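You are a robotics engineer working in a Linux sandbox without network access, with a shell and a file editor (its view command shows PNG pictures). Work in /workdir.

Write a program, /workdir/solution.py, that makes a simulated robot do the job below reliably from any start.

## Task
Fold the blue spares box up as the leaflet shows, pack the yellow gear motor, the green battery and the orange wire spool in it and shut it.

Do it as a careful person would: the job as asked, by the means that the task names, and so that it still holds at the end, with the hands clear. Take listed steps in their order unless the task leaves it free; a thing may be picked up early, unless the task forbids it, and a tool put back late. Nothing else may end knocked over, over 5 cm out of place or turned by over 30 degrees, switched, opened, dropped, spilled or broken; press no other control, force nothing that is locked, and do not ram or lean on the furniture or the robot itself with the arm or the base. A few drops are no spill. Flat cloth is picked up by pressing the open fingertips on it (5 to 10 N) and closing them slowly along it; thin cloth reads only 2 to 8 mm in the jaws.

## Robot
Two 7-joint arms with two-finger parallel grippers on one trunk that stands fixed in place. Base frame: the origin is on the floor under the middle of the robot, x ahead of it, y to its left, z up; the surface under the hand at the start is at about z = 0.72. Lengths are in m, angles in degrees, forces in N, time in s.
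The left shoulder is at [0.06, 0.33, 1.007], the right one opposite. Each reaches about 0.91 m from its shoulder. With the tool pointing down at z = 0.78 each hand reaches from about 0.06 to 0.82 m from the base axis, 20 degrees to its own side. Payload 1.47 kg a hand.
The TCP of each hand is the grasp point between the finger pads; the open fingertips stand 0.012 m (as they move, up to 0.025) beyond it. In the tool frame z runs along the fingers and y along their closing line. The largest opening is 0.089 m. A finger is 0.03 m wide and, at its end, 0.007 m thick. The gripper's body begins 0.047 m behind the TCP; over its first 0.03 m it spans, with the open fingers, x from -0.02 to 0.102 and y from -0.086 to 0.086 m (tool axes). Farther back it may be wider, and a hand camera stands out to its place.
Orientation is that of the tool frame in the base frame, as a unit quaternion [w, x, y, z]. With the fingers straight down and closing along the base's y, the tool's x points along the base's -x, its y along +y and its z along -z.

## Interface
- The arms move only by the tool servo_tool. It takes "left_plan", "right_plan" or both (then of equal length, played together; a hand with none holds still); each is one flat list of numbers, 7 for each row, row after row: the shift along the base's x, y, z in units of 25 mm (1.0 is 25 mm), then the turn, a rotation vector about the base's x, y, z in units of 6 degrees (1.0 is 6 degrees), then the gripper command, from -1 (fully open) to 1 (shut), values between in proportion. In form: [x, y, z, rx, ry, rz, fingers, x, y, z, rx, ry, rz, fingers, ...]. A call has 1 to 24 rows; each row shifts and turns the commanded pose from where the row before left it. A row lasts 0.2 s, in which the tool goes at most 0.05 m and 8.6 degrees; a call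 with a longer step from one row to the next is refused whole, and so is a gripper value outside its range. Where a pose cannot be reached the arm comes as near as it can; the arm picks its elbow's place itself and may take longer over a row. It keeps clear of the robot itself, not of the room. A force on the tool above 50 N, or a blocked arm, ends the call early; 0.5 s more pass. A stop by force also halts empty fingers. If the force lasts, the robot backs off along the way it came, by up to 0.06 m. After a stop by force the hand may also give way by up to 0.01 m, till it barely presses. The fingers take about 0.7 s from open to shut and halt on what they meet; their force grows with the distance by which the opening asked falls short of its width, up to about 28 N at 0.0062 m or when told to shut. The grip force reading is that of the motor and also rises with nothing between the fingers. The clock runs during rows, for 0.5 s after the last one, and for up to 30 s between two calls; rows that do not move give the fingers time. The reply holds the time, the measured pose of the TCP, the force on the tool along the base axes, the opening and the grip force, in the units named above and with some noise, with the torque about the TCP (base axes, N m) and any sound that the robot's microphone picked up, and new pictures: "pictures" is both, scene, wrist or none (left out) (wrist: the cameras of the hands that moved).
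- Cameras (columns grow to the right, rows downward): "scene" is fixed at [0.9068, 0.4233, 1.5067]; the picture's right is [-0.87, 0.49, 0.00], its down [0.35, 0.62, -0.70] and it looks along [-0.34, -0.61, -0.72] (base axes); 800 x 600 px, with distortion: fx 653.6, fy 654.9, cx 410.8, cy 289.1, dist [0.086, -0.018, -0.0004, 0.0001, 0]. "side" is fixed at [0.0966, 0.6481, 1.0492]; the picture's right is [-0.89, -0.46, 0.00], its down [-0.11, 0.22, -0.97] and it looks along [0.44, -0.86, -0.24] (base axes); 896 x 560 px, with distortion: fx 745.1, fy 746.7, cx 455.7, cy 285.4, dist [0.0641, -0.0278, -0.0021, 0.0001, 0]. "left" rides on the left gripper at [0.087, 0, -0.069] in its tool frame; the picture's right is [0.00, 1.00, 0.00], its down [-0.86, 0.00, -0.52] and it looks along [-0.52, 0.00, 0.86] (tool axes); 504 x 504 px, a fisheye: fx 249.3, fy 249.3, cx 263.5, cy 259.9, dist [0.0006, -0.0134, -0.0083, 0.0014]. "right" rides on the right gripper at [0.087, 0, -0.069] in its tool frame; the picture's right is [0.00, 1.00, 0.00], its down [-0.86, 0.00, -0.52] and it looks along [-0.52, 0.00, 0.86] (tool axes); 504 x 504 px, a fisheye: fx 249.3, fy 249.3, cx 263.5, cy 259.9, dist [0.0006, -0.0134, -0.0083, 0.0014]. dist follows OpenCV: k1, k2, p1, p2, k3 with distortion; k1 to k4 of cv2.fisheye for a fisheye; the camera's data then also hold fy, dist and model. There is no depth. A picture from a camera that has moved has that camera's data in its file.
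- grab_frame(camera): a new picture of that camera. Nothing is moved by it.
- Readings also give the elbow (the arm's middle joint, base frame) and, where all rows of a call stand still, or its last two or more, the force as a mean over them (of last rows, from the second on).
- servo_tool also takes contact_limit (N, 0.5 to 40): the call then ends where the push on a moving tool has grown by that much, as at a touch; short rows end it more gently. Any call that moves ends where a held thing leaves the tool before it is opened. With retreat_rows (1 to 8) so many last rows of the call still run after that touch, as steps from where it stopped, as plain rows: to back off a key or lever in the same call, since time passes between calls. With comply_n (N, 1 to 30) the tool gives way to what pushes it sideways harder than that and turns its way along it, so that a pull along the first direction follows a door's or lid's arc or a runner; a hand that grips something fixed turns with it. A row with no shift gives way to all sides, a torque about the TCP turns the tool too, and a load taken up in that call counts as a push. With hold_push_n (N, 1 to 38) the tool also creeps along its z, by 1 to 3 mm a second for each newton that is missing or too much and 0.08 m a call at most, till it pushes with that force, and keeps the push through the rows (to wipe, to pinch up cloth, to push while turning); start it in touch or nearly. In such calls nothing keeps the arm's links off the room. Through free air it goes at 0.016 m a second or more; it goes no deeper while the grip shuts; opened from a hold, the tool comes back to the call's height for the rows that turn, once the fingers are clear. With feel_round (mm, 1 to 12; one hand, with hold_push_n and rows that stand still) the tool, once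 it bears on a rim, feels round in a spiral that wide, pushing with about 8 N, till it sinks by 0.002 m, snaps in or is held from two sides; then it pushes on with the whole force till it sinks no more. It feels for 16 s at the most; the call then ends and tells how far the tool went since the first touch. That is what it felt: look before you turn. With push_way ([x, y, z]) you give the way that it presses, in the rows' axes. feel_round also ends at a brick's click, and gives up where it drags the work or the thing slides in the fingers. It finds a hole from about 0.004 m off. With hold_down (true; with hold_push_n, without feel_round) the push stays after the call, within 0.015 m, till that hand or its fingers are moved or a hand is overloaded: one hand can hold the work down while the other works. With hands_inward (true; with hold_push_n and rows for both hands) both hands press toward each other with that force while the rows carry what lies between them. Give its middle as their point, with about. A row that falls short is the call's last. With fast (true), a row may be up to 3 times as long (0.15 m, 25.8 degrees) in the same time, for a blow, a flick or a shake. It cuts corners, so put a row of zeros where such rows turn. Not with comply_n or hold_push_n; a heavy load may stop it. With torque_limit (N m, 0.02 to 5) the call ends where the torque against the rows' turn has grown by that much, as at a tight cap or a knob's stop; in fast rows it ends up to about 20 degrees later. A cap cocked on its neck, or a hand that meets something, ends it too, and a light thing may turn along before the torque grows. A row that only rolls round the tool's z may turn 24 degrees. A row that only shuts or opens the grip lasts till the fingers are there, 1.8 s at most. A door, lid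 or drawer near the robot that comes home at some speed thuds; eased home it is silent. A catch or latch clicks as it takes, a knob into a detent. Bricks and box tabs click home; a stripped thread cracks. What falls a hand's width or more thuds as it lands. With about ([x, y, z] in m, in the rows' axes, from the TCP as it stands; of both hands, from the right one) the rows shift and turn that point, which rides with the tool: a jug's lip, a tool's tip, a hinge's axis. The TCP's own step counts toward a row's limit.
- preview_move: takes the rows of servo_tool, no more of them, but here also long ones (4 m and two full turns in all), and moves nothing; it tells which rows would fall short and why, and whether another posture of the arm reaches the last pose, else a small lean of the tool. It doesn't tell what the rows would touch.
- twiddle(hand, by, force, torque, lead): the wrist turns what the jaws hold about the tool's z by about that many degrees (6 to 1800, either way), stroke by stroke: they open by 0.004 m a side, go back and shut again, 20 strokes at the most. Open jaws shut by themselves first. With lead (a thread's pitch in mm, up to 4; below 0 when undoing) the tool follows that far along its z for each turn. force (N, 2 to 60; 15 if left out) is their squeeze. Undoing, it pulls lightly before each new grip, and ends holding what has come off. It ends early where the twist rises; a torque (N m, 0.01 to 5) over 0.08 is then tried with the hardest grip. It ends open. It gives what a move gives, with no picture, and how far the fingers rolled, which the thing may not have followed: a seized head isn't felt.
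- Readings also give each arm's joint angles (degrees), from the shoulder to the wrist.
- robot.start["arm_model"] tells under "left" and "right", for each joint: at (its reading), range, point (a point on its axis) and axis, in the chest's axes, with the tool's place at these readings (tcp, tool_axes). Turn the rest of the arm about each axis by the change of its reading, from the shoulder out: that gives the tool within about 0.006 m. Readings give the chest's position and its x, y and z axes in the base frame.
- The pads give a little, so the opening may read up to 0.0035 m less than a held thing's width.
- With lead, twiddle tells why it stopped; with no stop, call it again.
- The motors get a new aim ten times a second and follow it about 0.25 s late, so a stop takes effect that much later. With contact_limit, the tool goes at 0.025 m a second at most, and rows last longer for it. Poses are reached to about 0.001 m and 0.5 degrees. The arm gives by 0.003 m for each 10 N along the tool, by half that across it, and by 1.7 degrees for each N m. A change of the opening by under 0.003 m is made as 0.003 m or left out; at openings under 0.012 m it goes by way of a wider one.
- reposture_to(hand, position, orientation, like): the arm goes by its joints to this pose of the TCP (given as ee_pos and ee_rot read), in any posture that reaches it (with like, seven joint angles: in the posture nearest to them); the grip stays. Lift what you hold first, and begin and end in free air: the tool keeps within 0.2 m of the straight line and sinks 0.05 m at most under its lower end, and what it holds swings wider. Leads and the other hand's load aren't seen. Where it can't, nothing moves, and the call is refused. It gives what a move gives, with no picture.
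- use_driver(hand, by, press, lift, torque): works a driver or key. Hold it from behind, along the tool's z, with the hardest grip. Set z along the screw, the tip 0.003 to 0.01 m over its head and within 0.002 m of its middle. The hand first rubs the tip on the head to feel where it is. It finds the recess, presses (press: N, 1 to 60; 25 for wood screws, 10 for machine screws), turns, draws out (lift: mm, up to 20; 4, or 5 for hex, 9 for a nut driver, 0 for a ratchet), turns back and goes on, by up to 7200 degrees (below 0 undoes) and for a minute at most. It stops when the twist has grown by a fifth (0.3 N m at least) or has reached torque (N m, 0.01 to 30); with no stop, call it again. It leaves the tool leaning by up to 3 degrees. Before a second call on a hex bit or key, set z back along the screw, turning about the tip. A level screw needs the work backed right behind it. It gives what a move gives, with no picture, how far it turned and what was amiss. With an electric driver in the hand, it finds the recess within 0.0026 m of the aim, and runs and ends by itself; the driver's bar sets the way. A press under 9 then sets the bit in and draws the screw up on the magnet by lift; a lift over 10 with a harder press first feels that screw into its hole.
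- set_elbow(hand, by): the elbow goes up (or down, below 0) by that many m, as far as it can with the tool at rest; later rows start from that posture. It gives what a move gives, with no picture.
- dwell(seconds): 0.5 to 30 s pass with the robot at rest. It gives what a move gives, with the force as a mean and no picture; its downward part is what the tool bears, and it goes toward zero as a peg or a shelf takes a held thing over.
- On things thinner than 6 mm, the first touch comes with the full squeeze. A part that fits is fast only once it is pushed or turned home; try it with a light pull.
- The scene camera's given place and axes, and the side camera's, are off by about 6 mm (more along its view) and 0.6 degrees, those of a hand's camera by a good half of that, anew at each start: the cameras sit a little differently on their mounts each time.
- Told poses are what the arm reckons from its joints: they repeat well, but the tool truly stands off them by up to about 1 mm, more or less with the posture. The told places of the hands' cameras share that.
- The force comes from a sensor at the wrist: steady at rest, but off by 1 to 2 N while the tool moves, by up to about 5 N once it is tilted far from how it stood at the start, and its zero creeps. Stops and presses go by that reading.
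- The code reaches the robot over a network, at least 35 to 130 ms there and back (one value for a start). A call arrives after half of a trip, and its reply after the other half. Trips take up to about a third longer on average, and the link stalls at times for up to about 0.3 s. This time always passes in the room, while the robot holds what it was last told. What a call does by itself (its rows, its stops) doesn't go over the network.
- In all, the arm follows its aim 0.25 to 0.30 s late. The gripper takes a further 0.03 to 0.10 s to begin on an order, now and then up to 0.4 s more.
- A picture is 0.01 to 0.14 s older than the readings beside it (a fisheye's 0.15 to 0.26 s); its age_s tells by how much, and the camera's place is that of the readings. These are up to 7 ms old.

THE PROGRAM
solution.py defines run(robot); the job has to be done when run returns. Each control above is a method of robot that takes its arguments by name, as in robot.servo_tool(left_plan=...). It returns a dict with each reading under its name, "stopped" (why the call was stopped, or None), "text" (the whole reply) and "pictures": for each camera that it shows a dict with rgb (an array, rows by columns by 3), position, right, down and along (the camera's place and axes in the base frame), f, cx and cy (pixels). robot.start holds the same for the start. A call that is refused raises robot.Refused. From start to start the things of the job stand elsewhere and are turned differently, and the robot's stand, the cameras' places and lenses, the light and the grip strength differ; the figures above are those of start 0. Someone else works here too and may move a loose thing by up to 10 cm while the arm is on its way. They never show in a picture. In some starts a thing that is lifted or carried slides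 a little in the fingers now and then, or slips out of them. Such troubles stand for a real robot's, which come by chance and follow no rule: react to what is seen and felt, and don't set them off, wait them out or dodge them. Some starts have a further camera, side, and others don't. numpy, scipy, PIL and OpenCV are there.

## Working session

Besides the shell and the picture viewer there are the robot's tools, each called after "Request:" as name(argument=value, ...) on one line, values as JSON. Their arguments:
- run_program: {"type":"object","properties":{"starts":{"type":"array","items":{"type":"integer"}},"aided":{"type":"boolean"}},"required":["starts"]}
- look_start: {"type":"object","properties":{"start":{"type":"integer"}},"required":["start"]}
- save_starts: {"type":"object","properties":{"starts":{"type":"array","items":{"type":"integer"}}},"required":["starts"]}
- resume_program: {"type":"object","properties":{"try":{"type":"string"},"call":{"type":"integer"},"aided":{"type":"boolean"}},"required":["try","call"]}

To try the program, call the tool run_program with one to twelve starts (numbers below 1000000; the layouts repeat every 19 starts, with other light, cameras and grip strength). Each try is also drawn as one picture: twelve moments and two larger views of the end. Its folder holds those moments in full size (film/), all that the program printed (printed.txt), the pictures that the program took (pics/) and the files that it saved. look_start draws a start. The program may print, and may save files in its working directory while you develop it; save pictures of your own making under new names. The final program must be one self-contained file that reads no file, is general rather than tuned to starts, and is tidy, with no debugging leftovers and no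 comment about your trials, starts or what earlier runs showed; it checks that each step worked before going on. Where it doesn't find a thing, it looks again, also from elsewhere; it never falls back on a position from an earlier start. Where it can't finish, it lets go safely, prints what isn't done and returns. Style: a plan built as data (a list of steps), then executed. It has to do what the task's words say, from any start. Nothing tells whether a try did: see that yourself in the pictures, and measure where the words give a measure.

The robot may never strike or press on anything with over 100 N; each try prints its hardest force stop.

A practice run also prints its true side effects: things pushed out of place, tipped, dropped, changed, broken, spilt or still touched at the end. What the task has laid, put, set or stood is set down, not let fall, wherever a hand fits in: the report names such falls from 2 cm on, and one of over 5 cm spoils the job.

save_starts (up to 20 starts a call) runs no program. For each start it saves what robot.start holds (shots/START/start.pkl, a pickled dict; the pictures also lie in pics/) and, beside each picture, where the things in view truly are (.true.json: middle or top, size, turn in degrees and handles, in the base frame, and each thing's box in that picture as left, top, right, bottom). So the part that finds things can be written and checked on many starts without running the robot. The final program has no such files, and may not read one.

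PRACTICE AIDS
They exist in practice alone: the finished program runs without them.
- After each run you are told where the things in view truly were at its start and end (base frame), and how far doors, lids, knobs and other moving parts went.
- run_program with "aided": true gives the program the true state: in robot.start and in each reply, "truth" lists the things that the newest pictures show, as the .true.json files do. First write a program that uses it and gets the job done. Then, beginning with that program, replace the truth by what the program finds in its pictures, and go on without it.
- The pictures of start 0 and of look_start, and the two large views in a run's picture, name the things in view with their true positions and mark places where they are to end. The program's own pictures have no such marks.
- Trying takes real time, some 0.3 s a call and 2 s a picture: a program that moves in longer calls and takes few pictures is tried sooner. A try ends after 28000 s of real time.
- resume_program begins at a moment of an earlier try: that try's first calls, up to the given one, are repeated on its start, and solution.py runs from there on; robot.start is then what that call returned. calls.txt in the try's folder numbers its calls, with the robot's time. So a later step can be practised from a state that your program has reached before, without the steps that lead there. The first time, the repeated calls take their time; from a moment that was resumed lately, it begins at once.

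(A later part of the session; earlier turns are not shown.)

```bash
cd /workdir && cat src/f_job.py src/g_folding.py
```

```text
# ---------------------------------------------------------------- the job

HOLD_DOWN = {'hold_down': True, 'push_way': [0, 0, -1]}


class Job:
    """What is known about the box, and the looks and moves that all steps share."""

    def __init__(self, robot):
        self.rig = Rig(robot)
        self.hands = self.rig.hands
        self.cameras = {name: Camera() for name in ('scene', 'left', 'right')}
        self.place, self.shape, self.room = shift(450, 50, 720), {}, None
        self.hover = hover_height(self.shape)
        self.packed = []

    def view(self, name):
        return View(self.cameras[name], self.rig.robot.grab_frame(camera=name)['pictures'][name])

    def middle(self):
        points = carry(self.place, folded(self.shape, RIM))
        return np.r_[(points.min(0) + points.max(0))[:2] / 2, self.place[2, 3]]

    def withdraw(self, hand):
        """Let go and rise clear of the box."""
        hand.use()
        if hand.relief:
            gap, poses, hand.relief = *hand.relief, None
            if gap:
                hand.move(rest=3, gap=gap)
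            hand.move(*poses, step=10)
        rise = self.place[2, 3] + self.hover - hand.measured()[2, 3]
        if rise > 5:
            hand.nudge(z=rise, step=30, rest=1)
        hand.aim = hand.measured()

    def park(self, hand, away=330):
        """Wait beside the box, looking at it. A wall may be close on the right."""
        self.withdraw(hand)
        x, y, table = self.middle()
        sign = np.sign(SHOULDER[hand.side][1])
        pose = tool((np.clip(x - 20, 330, 420), np.clip(y + sign * away, -310, 580), table + 250), 0, 22, sign * 90)
        if norm(hand.aim[:3, 3] - pose[:3, 3]) > 30:
            hand.fly(pose)

    def park_both(self, away=330):
        """One arm may have to wait till the other is out of its way."""
        for hand in 2 * list(self.hands.values()):
            with suppress(Setback):
                self.park(hand, away)

    def look_down(self, hand, spot, camera):
        """A picture from above a point of the table, with the hand's camera turned by so much from straight ahead."""
        shoulder = SHOULDER[hand.side]
        pose = tool(spot + max(215, self.hover) * Z, bearing(*(spot - shoulder)[:2]) + camera, corner=87)
        out = (pose[:3, 3] - shoulder) * (1, 1, 0)
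        hand.use()
        hand.fly(shift(*-unit(out) * max(0, norm(out) - 590)) @ pose)
        hand.move(rest=1)
        return self.view(hand.side)

    def survey(self):
        """Find the flat blank, feel the table's height, set the cameras right by the blank and map the table."""
        for hand in self.hands.values():
            hand.move(rest=1, gap=0)
        self.park_both()
        self.place = search([self.view(name) for name in self.cameras], {}, self.place[2, 3], range(0, 360, 5))
        self.park_both()
        views, middle = [self.view(name) for name in self.cameras], self.middle()
        for side, hand in self.hands.items():
            views += [self.look_down(hand, middle + y * Y, camera) for y, camera in ((0, -90), (-150, 0), (150, 0), (0, 90))]
            if side == nearest_side(middle):
                hand.move(tool(middle + 30 * Z, bearing(*hand.aim[:2, 0])), rest=2)
                if not hand.nudge(z=-55, step=3, contact_limit=4):
                    raise Setback('no table was felt under the blank')
                table = hand.point()[2] - CARD
            self.park(hand)
        self.place = search(views, {}, table, range(0, 360, 3))
        self.place = fit(views, self.place, {}, cameras=list(self.cameras.values()), reaches=(12, 8, 5, 3, 2, 2))[0]
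        if not all(self.matches([view], self.place, {}, 0) for view in views) or not self.matches(views, self.place, {}, 1000):
            self.cameras = {name: Camera() for name in self.cameras}
            raise Setback('the pictures do not agree on where the blank lies')
        self.room = Room(views, self.place)

    def matches(self, views, place, shape, least):
        borne_out, gainsaid = agreement(views, place, shape)
        return borne_out >= least and gainsaid <= 0.3 * borne_out + 15

    def guess_shape(self, views, place, step, smooth):
        """After a step its creases may stand at any angle; if it went smoothly, those that it aimed at are the likeliest."""
        aimed = step.result(self.shape)

        def likelihood(shape):
            surprise = sum(abs(shape[name] - angle) for name, angle in aimed.items())
            return sum(view.overlap(place, shape) for view in views) - 25 * smooth * surprise ** 0.5

        names = [name for name, (_, slack) in step.folds.items() if slack]
        scans = [np.linspace(-24 * ('ear' in name), 108, (45, 28, 10)[len(names) - 1]) for name in names]
        guesses = [{**aimed, **dict(zip(names, angles))} for angles in itertools.product(*scans)]
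        return max(aimed, {**dict.fromkeys(aimed, 0), **self.shape}, *guesses, key=likelihood)

    def look(self, step=None, smooth=True):
        """From the sides: where the box is and, after a step, how its creases stand."""
        for away in (330, 420, 270):
            self.park_both(away)
            self.rig.wait(0.5)
            views = [self.view(name) for name in self.cameras]
            for lost in (False, True):
                shape = step.result(self.shape) if step and smooth else self.shape
                place = search(views, shape, self.place[2, 3], range(0, 360, 4)) if lost else self.place
                place = fit(views, place, shape, reaches=(10, 6, 4))[0]
                shape = self.guess_shape(views, place, step, smooth) if step else shape
                place, shape = fit(views, place, shape, list(shape), reaches=(5, 3, 2, 2))
                if self.matches(views, place, shape, 120):
                    moved = [*(step.folds if step else ()), 'back wall', 'lid']
                    self.place = place
                    self.shape = {name: shape[name] if name in moved else self.shape[name] for name in shape}
                    self.hover = hover_height(self.shape)
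                    return
        raise Setback('the box is not to be made out')

    def sight(self, hand):
        """See with a hand's own camera that nobody has moved the box."""
        views = [self.view(hand.side)]
        if not self.matches(views, *fit(views, self.place, self.shape, list(self.shape), reaches=(8, 5, 3, 2)), 0):
            raise Setback('the box is not where it was')

    def approach(self, hand, frame, flipped, pose, gap=0):
        """Fly to above a pose in a frame on the box."""
        hand.use(self.place @ frame, flipped)
        hand.fly(above(pose, self.shape))
        hand.move(rest=2, gap=gap)
        hand.tare()
        if not self.hands[OTHER[hand.side]].relief:
            self.sight(hand)

    def descend(self, hand, pose):
        """Down to a pose that should be free, slowly from the height of the walls on."""
        hand.move(shift(z=max(0, WALL + 12 - pose[2, 3])) @ pose, step=25)
        if hand.move(pose, step=5, contact_limit=6):
            raise Setback('something is in the way')

    def hold_down(self, hand, stand, newtons):
        """Press the box on the table, giving way to the sideways force that builds up. An arm far out may not bear it all."""
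        self.descend(hand, shift(z=7) @ stand)
        if not hand.move(shift(z=-7) @ stand, step=2, contact_limit=3):
            raise Setback('the box was not felt under the holding hand')
        hand.relief = 0, [shift(z=newtons / 2.6 + 3) @ hand.aim]
        for force in (newtons, 0.8 * newtons, 0.6 * newtons):
            with suppress(Setback):
                for share in (0.4, 0.75, 1, 1):
                    hand.nudge(*hand.force()[:2] / 1.6 * (share > 0.4), rest=3, hold_push_n=share * force, **HOLD_DOWN)
                hand.held_at = hand.measured()
                return
        raise Setback('the box cannot be held down')

    def follow(self, hand, holder):
        """Shift a hand's frame by as much as the box has slid under the holding hand."""
        hand.frame = shift(*(holder.measured() - holder.held_at)[:2, 3]) @ hand.frame
        holder.held_at = holder.measured()

    def pinch(self, hand, pose, thickness=CARD):
        """Shut the fingers on a wall."""
        self.descend(hand, pose)
        hand.relief = hand.gap, []
        hand.move(rest=5, gap=0)
        if hand.opening() > thickness + 5:
            raise Setback('the fingers did not shut on the wall')

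    def slide(self, steps):
        """Take the box by a standing side and slide it to where the steps go best."""
        frames = [frame for name, frame in SIDES.items() if self.shape.get(name, 0) > 72]
        grip = shift(z=15 * bool(self.packed)) @ SIDE_GRIP
        plan = plan_slide(steps, self.shape, self.room, self.place, [frame @ grip for frame in frames])
        if plan:
            index, side, flipped, path = plan
            hand = self.hands[side]
            self.park(self.hands[OTHER[side]], 900)
            self.approach(hand, frames[index], flipped, grip, 34)
            self.pinch(hand, grip)
            poses = [inv(hand.frame) @ place @ frames[index] @ grip for place in path]
            hand.move(*[shift(z=1.5) @ pose for pose in [grip] + poses], poses[-1], step=22, rest=1)
            self.place = path[-1]
            self.withdraw(hand)
            self.look()

    def attempt(self, step, later, failed):
        """One go at a step, if possible in a fair way that has not failed yet. `failed` takes note of the way."""
        def ways():
            return [(merit[0], key, stand[0], flipped[0]) for key, merit, stand, flipped in choices(step, self.shape, self.room, self.place[None])]

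        if max(way[0] for way in ways()) < (0.45 if len(failed) < 2 else 0.9):
            self.slide([step] + later)
        _, key, stand, helper_flipped = max(ways(), key=lambda way: (min(way[0], 0.3), min(way[0], 1.5) - 0.5 * failed.count(way[1])))
        failed.append(key)
        index, side, flipped = key
        frame, worker, helper = step.frames[index], self.hands[side], self.hands[OTHER[side]]
        self.hover = max(self.hover, hover_height(step.result(self.shape)))
        try:
            if step.hold:
                self.approach(helper, frame, False, stand)
                self.hold_down(helper, stand, step.hold[2])
            step.work(self, Crew(step, frame, worker, flipped, helper, helper_flipped))
        finally:
            for hand in (worker, helper):
                self.withdraw(hand)


@dataclass
class Crew:
    """Which hand does what in a step, and in which frame on the box."""
    step: Step
    frame: np.ndarray
    worker: Hand
    flipped: bool
    helper: Hand
    helper_flipped: bool


# ---------------------------------------------------------------- folding

def hinge(x, y, outward):
    """A frame on a crease, with x pointing out over its flap."""
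    return shift(x, y) @ turn(Z, outward)


SIDES = {'right side': hinge(81.5, 0, 0), 'left side': MIRROR_X @ hinge(81.5, 0, 0)}
SIDE_GRIP = tool((0, 0, 18), 90)


def finger(out, up):
    """Upright shut fingers whose inner corner is at a place in a crease's frame."""
    return tool((out, 0, up), 0, 1.5, 180, -15)


def behind_flap(angle, width, lever):
    """The fingers behind a flap that stands at an angle: first against its edge, then on its back."""
    c, s = cos(angle), sin(angle)
    if angle <= 90:
        return finger((width - 3) * c + 1.5 * s, max(4, 1.5 + width * s - (width - lever)))
    return finger(lever * c + 1.5 * s, 1.5 + lever * s - 1.5 * c)


def press_on_edge(hand, width, grip):
    """Slide the fingers inward along the table till they press on the edge of a flap with the force `grip`."""
    aim = np.array([width + 3.0, 0])
    for _ in range(10):
        hand.move(finger(*aim), step=3, rest=2)
        push, _, load = hand.force()
        if push > grip - 1.5:
            break
        aim += -min(3.5, (grip - push) / 1.5), np.clip((load - 1) / 3.5, -0.7, 1)
    if push < 1.5:
        raise Setback('the edge of the flap was not felt')


def drag_up(hand, width, push, angle, top):
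    """Lift the pressed edge by friction from one angle to another, or till it slips off. Tells the angle reached."""
    touch, force = hand.point(-15)[::2], hand.force()[::2]
    angle = max(angle, np.degrees(np.arccos(min(1, (touch[0] + 3) / width))))
    pivot = touch - width * np.array([cos(angle), sin(angle)])
    for count in range(30):
        if angle > top:
            break
        stride = 3 if count < 2 else 4 + width / 22
        wanted = max(push, 9) if count < 2 else np.interp(angle, (25, 50), (push, max(0.4 * push, min(push, 4))))
        heading = angle + np.degrees(stride / width / 2)
        out = np.array([cos(angle), sin(angle)])
        x, z = stride * np.array([-sin(heading), cos(heading)]) - out * np.clip((wanted - force @ out) / 2, -2, 2)
        hand.nudge(x, 0, z, step=stride / 2 + 0.1, rest=2)
        force = hand.force()[::2]
        if norm(force) < 1:
            break
        angle = bearing(*hand.point(-15)[::2] - pivot)
    return angle


def lift_edge(job, crew, width, push, top):
    """Raise a flap that lies on the table. A low first lift leaves its edge in the air, where the next gets a safer hold.

    The hand's frame is set right by where the table and the flat flap's edge are felt.
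    """
    hand, reached = crew.worker, 0
    job.descend(hand, finger(width + 8, 6))
    hand.move(rest=2)
    hand.tare()
    if not hand.move(finger(width + 8, -6), step=2, contact_limit=4):
        raise Setback('no table was felt beside the flap')
    hand.frame = hand.frame @ shift(z=hand.point(-15)[2])
    for count in range(4):
        press_on_edge(hand, width, max(push, 9))
        job.follow(hand, crew.helper)
        if count == 0 and all(job.shape.get(name, 0) < 10 for name in crew.step.folds):
            hand.frame = hand.frame @ shift(np.clip(hand.point(-15)[0] - width - 0.3, -4, 4))
        reached = max(reached, drag_up(hand, width, push, 0.3 * reached, top if reached > 20 else 0.6 * top))
        job.follow(hand, crew.helper)
        if reached > top:
            return reached
        hand.move(finger(width + 8, hand.point(-15)[2]), finger(width + 8, 1), step=12)
    raise Setback('the fingers slip off the edge of the flap')


def fold_flap(job, crew, width, push, lever, most):
    """Lift a flap and bend it over to the angle `most`, from where it springs back to six tenths of that."""
    hand, (crease, *_) = crew.worker, crew.step.folds
    job.approach(hand, crew.frame, crew.flipped, crew.step.way[0])
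    angle = job.shape.get(crease, 0) - 12
    if angle < 15:
        angle = lift_edge(job, crew, width, push, 45)
    else:
        job.descend(hand, shift(6) @ behind_flap(angle, width, lever))

    def sweep(start, end, **guard):
        way = [behind_flap(a, width, lever) for a in np.linspace(start, end, int(abs(end - start) / 8) + 2)]
        if hand.move(*way, rest=1, **guard):
            raise Setback('the flap is stuck')
        return end

    angle = sweep(angle, most + 3, contact_limit=24)
    for _ in range(5):
        job.follow(hand, crew.helper)
        corner = hand.point(-15)[::2] - (0, 1.5)
        short = most - bearing(*corner) - np.degrees(1.5 / norm(corner))
        if short < 1:
            break
        angle = sweep(angle, angle + min(8, 1.3 * short))
    job.rig.wait(7)
    sweep(angle, 0.5 * most)


def behind_ear(angle, off=0):
    """The fingers behind an ear, in a frame on its crease whose y points along the unfolded ear.

    They rise as the ear crosses the base, and so draw its lower edge clear of the slots.
    """
    return tool((turn(Z, angle) @ (16 + off, 30, np.interp(angle, (50, 120), (6, 15)), 1))[:3], 90, 3, 0)


def fold_ear(job, crew, most):
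    hand = crew.worker
    job.approach(hand, crew.frame, crew.flipped, crew.step.way[0])
    job.descend(hand, behind_ear(-38, 7))
    if hand.move(*[behind_ear(angle) for angle in np.linspace(-38, most, 23)], rest=1, contact_limit=8):
        raise Setback('the ear is caught')
    job.rig.wait(6)
    hand.move(*[behind_ear(angle) for angle in np.linspace(most, 80, 9)], behind_ear(80, 3))


def square_side(job, crew):
    """The ears push a side outward as they go in; held upright for a while, it stays so."""
    hand = crew.worker
    job.approach(hand, crew.frame, crew.flipped, SIDE_GRIP, 34)
    job.pinch(hand, shift(2) @ SIDE_GRIP)
    job.rig.wait(5)


ROLL = [(38, 60), (28, 60), (20, 58), (10, 58), (2, 62), (-6, 66), (-14, 63), (-22, 56), (-30, 50), (-42, 47), (-53, 46),
        (-60, 42), (-62, 33), (-60, 22), (-56, 13), (-53, 7)]
ROLL_AT = 42


def on_wall_top(out, up):
    return tool((out, ROLL_AT + 68, up), 90, 20, 90, 15)


def over_front(shape):
    """The way of the fingers that rolls the front wall on from where it was left half raised."""
    slant = np.clip(80 + shape['wall top'] + shape['inner wall'], 100, 175)
    out, up = -4 + 22 * cos(slant), 48 + 22 * sin(slant)
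    return [(3, 30), (2.5, 45), (0, 51), (out, up)] + [corner for corner in ROLL if corner[0] < out - 4 and corner[1] <= up]


def lock_front(job, crew):
    """Roll the front wall over the ears, push its inner wall home, and press the tabs into their slots."""
    hand, helper = crew.worker, crew.helper
    job.approach(hand, crew.frame, crew.flipped, crew.step.way[0])
    if job.shape.get('front wall', 0) < 35:
        lift_edge(job, crew, 89.3, 4.5, 58)
        way = ROLL
    else:
        job.descend(hand, finger(80, 28))
        way = over_front(job.shape)
    if hand.move(*[finger(*corner) for corner in way], step=4, rest=1, contact_limit=26) and hand.point(15)[2] > 20:
        raise Setback('the inner wall is caught')
    aim = np.array([-50.0, 6])
    for _ in range(15):
        hand.move(finger(*aim), step=2, rest=2)
        job.follow(hand, helper)
        (out, _, up), (push, _, load) = hand.point(15), hand.force()
        if out > -7.5 or push < -26:
            break
        aim += 3, np.clip((load + 0.1 * push) / 4, -1, min(1.5, 11 - up))
    if out < -11:
        raise Setback('the inner wall does not go home')
    hand.relief = 0, [hand.frame @ finger(out - 34, aim[1] + rise) @ hand.roll for rise in (4, 12)]
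    hand.move(rest=8, hold_push_n=20, **HOLD_DOWN)
    if job.rig.clicks < crew.step.clicks:
        press_tabs(job, crew)


def press_tabs(job, crew):
    """While one hand keeps the inner wall home, the other presses on the wall's top."""
    hand, helper = crew.worker, crew.helper
    job.park(helper)
    hand.relief = 0, [hand.frame @ shift(-6, 0, 10) @ inv(hand.frame) @ hand.aim]
    helper.use(hand.frame, crew.helper_flipped)
    out = hand.point(15)[0] + 3
    helper.fly(above(on_wall_top(out, 56), job.shape))
    helper.move(on_wall_top(out, 56), step=20, rest=2)
    helper.tare()
    helper.move(on_wall_top(out, 38), step=3, contact_limit=5)
    for _ in range(10):
        if job.rig.clicks >= crew.step.clicks or helper.force()[2] > 36:
            break
        helper.nudge(z=-2.5, rest=2)
    job.withdraw(helper)


BACK = hinge(0, 61.5, 90)


def under_lid(angle, radius, lean=42):
    """Leaning fingers behind the back wall and the lid, at an angle and a distance from the back wall's crease."""
    return tool((radius * cos(angle) + 1.5 * sin(angle), 0, 1.5 + radius * sin(angle)), 0, lean, 0, -15)


def on_front(tilt):
    """The fingers round the locked front wall, with the box tipped forward on its lower edge."""
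    return turn(Y, -tilt, (-124.5, 0, 0)) @ tool((-119.7, 0, 20), 90)


ENTRY = [under_lid(5.5, 200, 35), under_lid(8, 140, 35)]
RAISE = [under_lid(*spot) for spot in ((30, 135), (45, 125), (58, 115), (70, 95), (78, 70), (84, 45), (92, 36))]


def fold_back(job, crew):
    """Tip the box till the fingers get under the lid, set it down again, and push the back wall upright."""
    hand, helper = crew.worker, crew.helper
    job.approach(helper, crew.frame, crew.helper_flipped, on_front(0), 34)
    job.pinch(helper, on_front(0), 3 * CARD)
    job.approach(hand, crew.frame, crew.flipped, ENTRY[0])
    job.descend(hand, ENTRY[0])
    helper.move(on_front(5), on_front(10), step=2, rest=1)
    hand.relief = 0, [hand.frame @ pose @ hand.roll for pose in (RAISE[2], under_lid(25, 190))]
    blocked = hand.move(ENTRY[1], step=5, contact_limit=10)
    helper.move(on_front(5), on_front(0), step=2)
    if blocked or hand.move(*RAISE, step=5, contact_limit=12) and hand.point(-15)[0] > 6:
        raise Setback('the back wall is stuck')
    job.rig.wait(4)
    hand.move(*RAISE[-2:2:-1], step=10)


def on_lid(angle, radius):
    """Upright fingers on the inside of the lid."""
    return tool((radius * cos(angle), 0, CARD + radius * sin(angle)), 180, corner=15)


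def lay_back(job, crew):
    """Lay the lid on the table again, so that its flaps can be folded there."""
    hand = crew.worker
    angle = job.shape['back wall'] + job.shape['lid'] + 12
    job.approach(hand, crew.frame, crew.flipped, on_lid(angle, 140))
    hand.move(*[on_lid(a, 140) for a in np.linspace(angle, min(angle, 35), 6)], on_lid(8, 85), step=15)
    hand.move(on_lid(-3, 80), step=3, contact_limit=7)
    job.rig.wait(8)


def before_tuck(y, up, lean=6):
    """The helping fingers in front of the box, with their near corner at a place of the box's y."""
    return tool((y - 61.5, -22, up), 180, lean, 180, -15)


BACKSTOP = before_tuck(-57, 45, 30)


def backstop(job, crew):
    """Rest the helping hand on the front wall's outer edge, so that the box can be pushed from behind."""
    helper = crew.helper
    job.approach(helper, crew.frame, crew.helper_flipped, BACKSTOP)
    job.descend(helper, shift(z=11) @ BACKSTOP)
    if not helper.move(shift(z=-7) @ BACKSTOP, step=2, contact_limit=4):
        raise Setback('the front wall was not felt')
    helper.relief = 0, [helper.frame @ before_tuck(-100, 62, 30) @ helper.roll]
    helper.nudge(z=-5, rest=1)
```

```bash
cd /workdir && cat src/h_packing.py src/i_plan.py
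```

```text
# ---------------------------------------------------------------- packing and shutting

GRIP_HEIGHT = 4.5
SLOTS = {name: tool((x, 1.5, GRIP_HEIGHT - 1)) for name, x in zip(PARTS, (-49, 49, 0))}


def locate(job, hand, name):
    """Look down at where a part was last seen, then wherever its colour shows, then all over the table."""
    part, room = PARTS[name], job.room
    lookouts = [room.parts[name], job.place[:3, 3]] + [np.array([x, y, room.table]) for y in (-230, 0, 230)
                                                       for x in (room.edge + 120, room.edge + 330)]
    for count, lookout in enumerate(spot for spot in lookouts if spot is not None):
        view = job.look_down(hand, lookout, (0, 90, -90)[count % 3])
        found = find_part(view, part, lookout)
        spot = found[:3, 3] if found is not None else spot_part([view, job.view('scene')], part, room.table, room.top)
        if spot is not None and (found is None or norm(spot - lookout) > 60):
            found = find_part(job.look_down(hand, spot, 90), part, spot)
        if found is not None:
            room.parts[name] = found[:3, 3]
            return found
    raise Setback(f'the {name} is nowhere to be seen')


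def carrying_way(job, hand, grasps, slot):
    """One of the grasps, and the lowest way from there to above the slot that keeps clear of the lid and the table's edge."""
    lid = carry(job.place, folded(job.shape, np.r_[RIM[::2, :3], FACES]))
    lid = lid[lid[:, 2] > job.room.table + WALL + 5]
    detours = [[]] + [[point] for point in carry(job.place, np.array([(x, y, 0) for x in (-260, 0, 260) for y in (-150, 0)]))]
    options = []
    for grasp, height, detour in itertools.product(grasps, (WALL + 14, hover_height(job.shape)), detours):
        corners = np.array([grasp[:3, 3], *detour, slot[:3, 3]])
        lengths = np.r_[0, np.cumsum(norm(np.diff(corners, axis=0)) + 1)]
        spin = wrap(bearing(*slot[:2, 0]) - bearing(*grasp[:2, 0]))
        way = [shift(*(np.interp(share * lengths[-1], lengths, axis) for axis in (corners - corners[0]).T[:2]), height)
               @ turn(Z, share * spin, corners[0]) @ grasp for share in np.linspace(0, 1, 14)]
        ease, balls = comfort(job.room, hand.side, np.array(way))
        gap = (norm(balls[:, :len(HAND_BALLS), None] - lid).min(-1, initial=999) - np.maximum(HAND_BALLS[:, 3], 45)).min()
        brink = np.mean([max(0, job.room.edge + 120 - pose[0, 3]) for pose in way])
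        options.append((min(ease, gap / 15, 0.7) - brink / 150 - height / 500 - lengths[-1] / 4000 - abs(spin) / 2000, grasp, way))
    return max(options, key=lambda option: option[0])[1:]


def lower(hand, pose, slack):
    """Set down what the hand holds. It may be borne up to `slack` above the pose."""
    for limit in (4, 7):
        if hand.move(shift(z=-10) @ pose, step=3, contact_limit=limit) and hand.point()[2] < pose[2, 3] + slack:
            return
    raise Setback('the part does not come to rest where it should')


def pack(job, crew):
    hand, name = crew.worker, crew.step.part
    part, seat = PARTS[name], SLOTS[name] @ roll_for(SAME, crew.flipped)
    job.park(crew.helper, 900)
    found = locate(job, hand, name)
    grasp, way = carrying_way(job, hand, [found @ tool((0, 0, GRIP_HEIGHT), grip) for grip in part.grips], job.place @ seat)
    hand.fly(shift(z=hover_height(job.shape)) @ grasp)
    hand.move(shift(z=80) @ grasp, rest=2, gap=part.length + 15)
    again = find_part(job.view(hand.side), part, found[:3, 3], 0.7)
    if again is None or norm(again[:3, 3] - found[:3, 3]) > 25:
        raise Setback(f'the {name} is not where it was')
    if len(part.grips) > 2:
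        grasp = shift(*again[:3, 3] - found[:3, 3]) @ grasp
    else:
        grasp = min((again @ tool((0, 0, GRIP_HEIGHT), grip) for grip in part.grips), key=lambda pose: norm(pose[:3, 0] - grasp[:3, 0]))
    hand.move(shift(z=35) @ grasp, rest=1)
    if hand.move(grasp, step=4, contact_limit=4) and hand.point()[2] > grasp[2, 3] + 6:
        raise Setback(f'the fingers do not go round the {name}')
    hand.relief = part.length + 8, []
    hand.move(rest=5, gap=0)
    if not -7 < hand.opening() - part.length < 3:
        raise Setback(f'the fingers did not shut on the {name}')
    way[0] = shift(z=way[0][2, 3] - grasp[2, 3]) @ grasp
    try:
        hand.move(way[0], step=12)
        hand.move(*way[1:], step=25, rest=2)
        job.sight(hand)
        hand.move(shift(z=WALL + 10) @ job.place @ seat, step=25, rest=1)
        lower(hand, job.place @ seat, 8)
    except Setback:
        job.rig.wait(1)
        if hand.opening() > part.length / 2:
            hand.nudge(z=way[0][2, 3] - hand.point()[2], step=12)
            nearest = np.argmin([norm(pose[:3, 3] - hand.point()) for pose in way])
            hand.move(*way[nearest::-1], step=25, rest=1)
            lower(hand, grasp, 30)
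        else:
            job.room.parts[name] = hand.point() * (1, 1, 0) + job.room.table * Z
        raise
    job.room.parts[name] = (job.place @ seat)[:3, 3] * (1, 1, 0) + job.room.table * Z


def lies_inside(job, name):
    """Whether a part lies in the box near its slot, clear of where the lid's flaps come down."""
    part, hand = PARTS[name], job.hands[nearest_side(job.place[:3, 3])]
    for camera in (0, 90):
        found = find_part(job.look_down(hand, job.place[:3, 3], camera), part, job.place[:3, 3])
        if found is not None:
            ends = carry(inv(job.place) @ found, part.length / 2 * np.array([-Y, Y]))
            middle = ends.mean(0)
            return abs(middle[0] - SLOTS[name][0, 3]) < 7 and abs(middle[1] - 3) < 12 and (len(part.grips) > 2 or abs(ends[0, 0] - middle[0]) < 8)
    return False


def over_lid(angle):
    """The fingers on the lid, with the back wall upright and the lid folded to an angle."""
    lean = 35 - 0.27 * angle
    spot = turn(Y, -angle, (0, 0, 42.5)) @ (1.5 + max(0, -30 * cos(angle + lean)), 22, 42.5 + 63, 1)
    return tool(spot[:3], 0, lean, 0, -15)


SWING = [shift(y=22) @ under_lid(*spot, 35) for spot in zip([10, *np.linspace(15, 90, 10)], [175, *np.linspace(127, 105, 10)])] \
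    + [over_lid(angle) for angle in range(4, 69, 8)]


def shut(job, crew):
    """Swing the lid over against a backstop, stroke the tuck in behind the front wall, and press the lid home."""
    hand, guide = crew.worker, crew.helper
    backstop(job, crew)
    job.approach(hand, crew.frame, crew.flipped, SWING[0])
    job.descend(hand, SWING[0])
    hand.move(*SWING[1:11], step=12)
    hand.relief = 0, [hand.frame @ pose @ hand.roll for pose in [*SWING[-1:4:-1], SWING[0]]]
    for poses in (SWING[11:16], SWING[16:]):
        if hand.move(*poses, step=4, contact_limit=9):
            raise Setback('the wings do not go in')
    guide.move(before_tuck(-66, 52, 30), before_tuck(-80, 58))
    guide.move(*[before_tuck(*spot) for spot in ((-70, 58), (-64, 51), (-57, 47), (-49, 46.5))], step=3, rest=2)
    hand.move(over_lid(74), over_lid(80), step=3, rest=2)
    for _ in range(8):
        if hand.point(-15)[2] < over_lid(79)[2, 3] + 15 * sin(14) or hand.force()[2] > 9:
            break
        hand.nudge(-0.4, 0, -2, rest=2)
    guide.nudge(-12, 0, 2, rest=1)
    for _ in range(10):
        if hand.force()[2] > 16:
            break
        hand.nudge(-0.4, 0, -3, rest=2)
    if hand.point(15)[2] > WALL + 3:
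        raise Setback('the tuck does not go in')
    job.rig.wait(6)
    hand.relief = 0, [shift(z=up) @ hand.aim for up in range(2, 22, 2)]
    for side in (hand, guide):
        job.withdraw(side)
    job.rig.wait(10)


# ---------------------------------------------------------------- the plan

def flap_step(crease, frame, width, push, lever, most, slack, hold, others=(), meanwhile=()):
    way = [finger(width + 8, 0), behind_flap(90, width, lever), behind_flap(most, width, lever)]
    return Step(f'fold the {crease}', partial(fold_flap, width=width, push=push, lever=lever, most=most), [frame], way, hold,
                folds={crease: (0.595 * most, slack), **dict(others)}, meanwhile=dict(meanwhile))


def back_step(name):
    return Step(name, fold_back, [BACK], [ENTRY[0], RAISE[0], RAISE[-1]], assist=[on_front(0), on_front(10)],
                folds={'back wall': (45, 20), 'lid': (13, 30)})


HALVES = {'right': SAME, 'left': MIRROR_X}
ENDS = {'front': (MIRROR_Y, 154), 'back': (SAME, 170)}
BACKS = [across @ BACK for across in HALVES.values()]
LID_FLAT = {'back wall': 0, 'lid': 0}

SIDE_STEPS = [flap_step(f'{half} side', SIDES[f'{half} side'], 40, 13, 30, 151, 11, (-108, 0, 30),
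                        {f'{half} {end} ear': (-20, None) for end in ENDS}) for half in HALVES]
LATER_STEPS = [
    *[Step(f'fold the {half} {end} ear in', partial(fold_ear, most=most), [across @ along @ shift(82, 58.5)],
           [behind_ear(angle) for angle in (-38, 60, most)], (-100, -88, 30),
           folds={f'{half} {end} ear': (90, 25), f'{half} side': (84, None)})
      for end, (along, most) in ENDS.items() for half, across in HALVES.items()],
    *[Step(f'square the {name}', square_side, [frame], [SIDE_GRIP], folds={name: (88, 8)}) for name, frame in SIDES.items()],
    Step('roll the front wall over and lock it', lock_front, [across @ hinge(-ROLL_AT, -61.5, -90) for across in HALVES.values()],
         [finger(97, 0), finger(-6, 66), finger(-60, 22), finger(-38, 4)], (-97, ROLL_AT - 14, 36), [on_wall_top(-6, 44)],
         {'front wall': (90, 10), 'wall top': (85, 90), 'inner wall': (95, 90)}, clicks=2),
    back_step('fold the back wall up'),
    Step('lay the lid back', lay_back, [BACK], [on_lid(75, 140), on_lid(0, 80)], (-70, 0, 25),
         folds={'back wall': (6, -14), 'lid': (6, -14)}),
    *[flap_step(f'{half} wing', across @ hinge(77, 171, 0), 32, 15, 24, 156, 9, (-96, -4, 34), meanwhile=LID_FLAT)
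      for half, across in HALVES.items()],
    flap_step('tuck', hinge(0, 215.5, 90), 32, 17, 24, 98, 14, (-68, 0, 34), meanwhile=LID_FLAT),
    back_step('stand the back wall up again'),
    *[Step(f'pack the {name}', pack, [SAME], [slot], part=name) for name, slot in SLOTS.items()],
    Step('shut the lid', shut, BACKS, [SWING[0], SWING[10], over_lid(80)],
         assist=[BACKSTOP, before_tuck(-49, 46.5)], folds={'back wall': (90, 12), 'lid': (90, 12), 'tuck': (88, None)}),
]


def perform(job, step, later):
    """Do a step and see that it worked, with a few more goes if it did not."""
    failed, job.rig.clicks = [], 0
    for _ in range(4):
        trouble = None
        try:
            job.attempt(step, later, failed)
        except Setback as setback:
            trouble = str(setback)
        if step.clicks:
            trouble = None if job.rig.clicks >= step.clicks else trouble or 'the tabs did not click home'
        job.look(step, smooth=not trouble)
        if step.part:
            trouble = None if lies_inside(job, step.part) else trouble or f'the {step.part} does not lie in its place'
            job.packed += [step.part] * (not trouble)
        trouble = trouble or next((f'the {name} stands at {job.shape[name]:.0f} degrees'
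                                   for name, (angle, slack) in step.folds.items() if slack and (angle - job.shape[name]) / slack > 1), None)
        if not trouble:
            return
        print(f'{step.name}: {trouble}')
    raise Setback(trouble)


def find_blank(job):
    for tries_left in (2, 1, 0):
        try:
            return job.survey()
        except Setback as setback:
            print(f'find the blank: {setback}')
            if not tries_left:
                raise


def run(robot):
    job = Job(robot)
    plan = SIDE_STEPS + LATER_STEPS
    try:
        find_blank(job)
        plan[:2] = sorted(SIDE_STEPS, key=lambda step: -merits([step], {}, job.room, job.place[None]).item())
        while plan:
            perform(job, plan[0], plan[1:])
            plan.pop(0)
    except Setback as setback:
        print(f'Stopped because {setback}. Not done:', '; '.join(step.name for step in plan))
```

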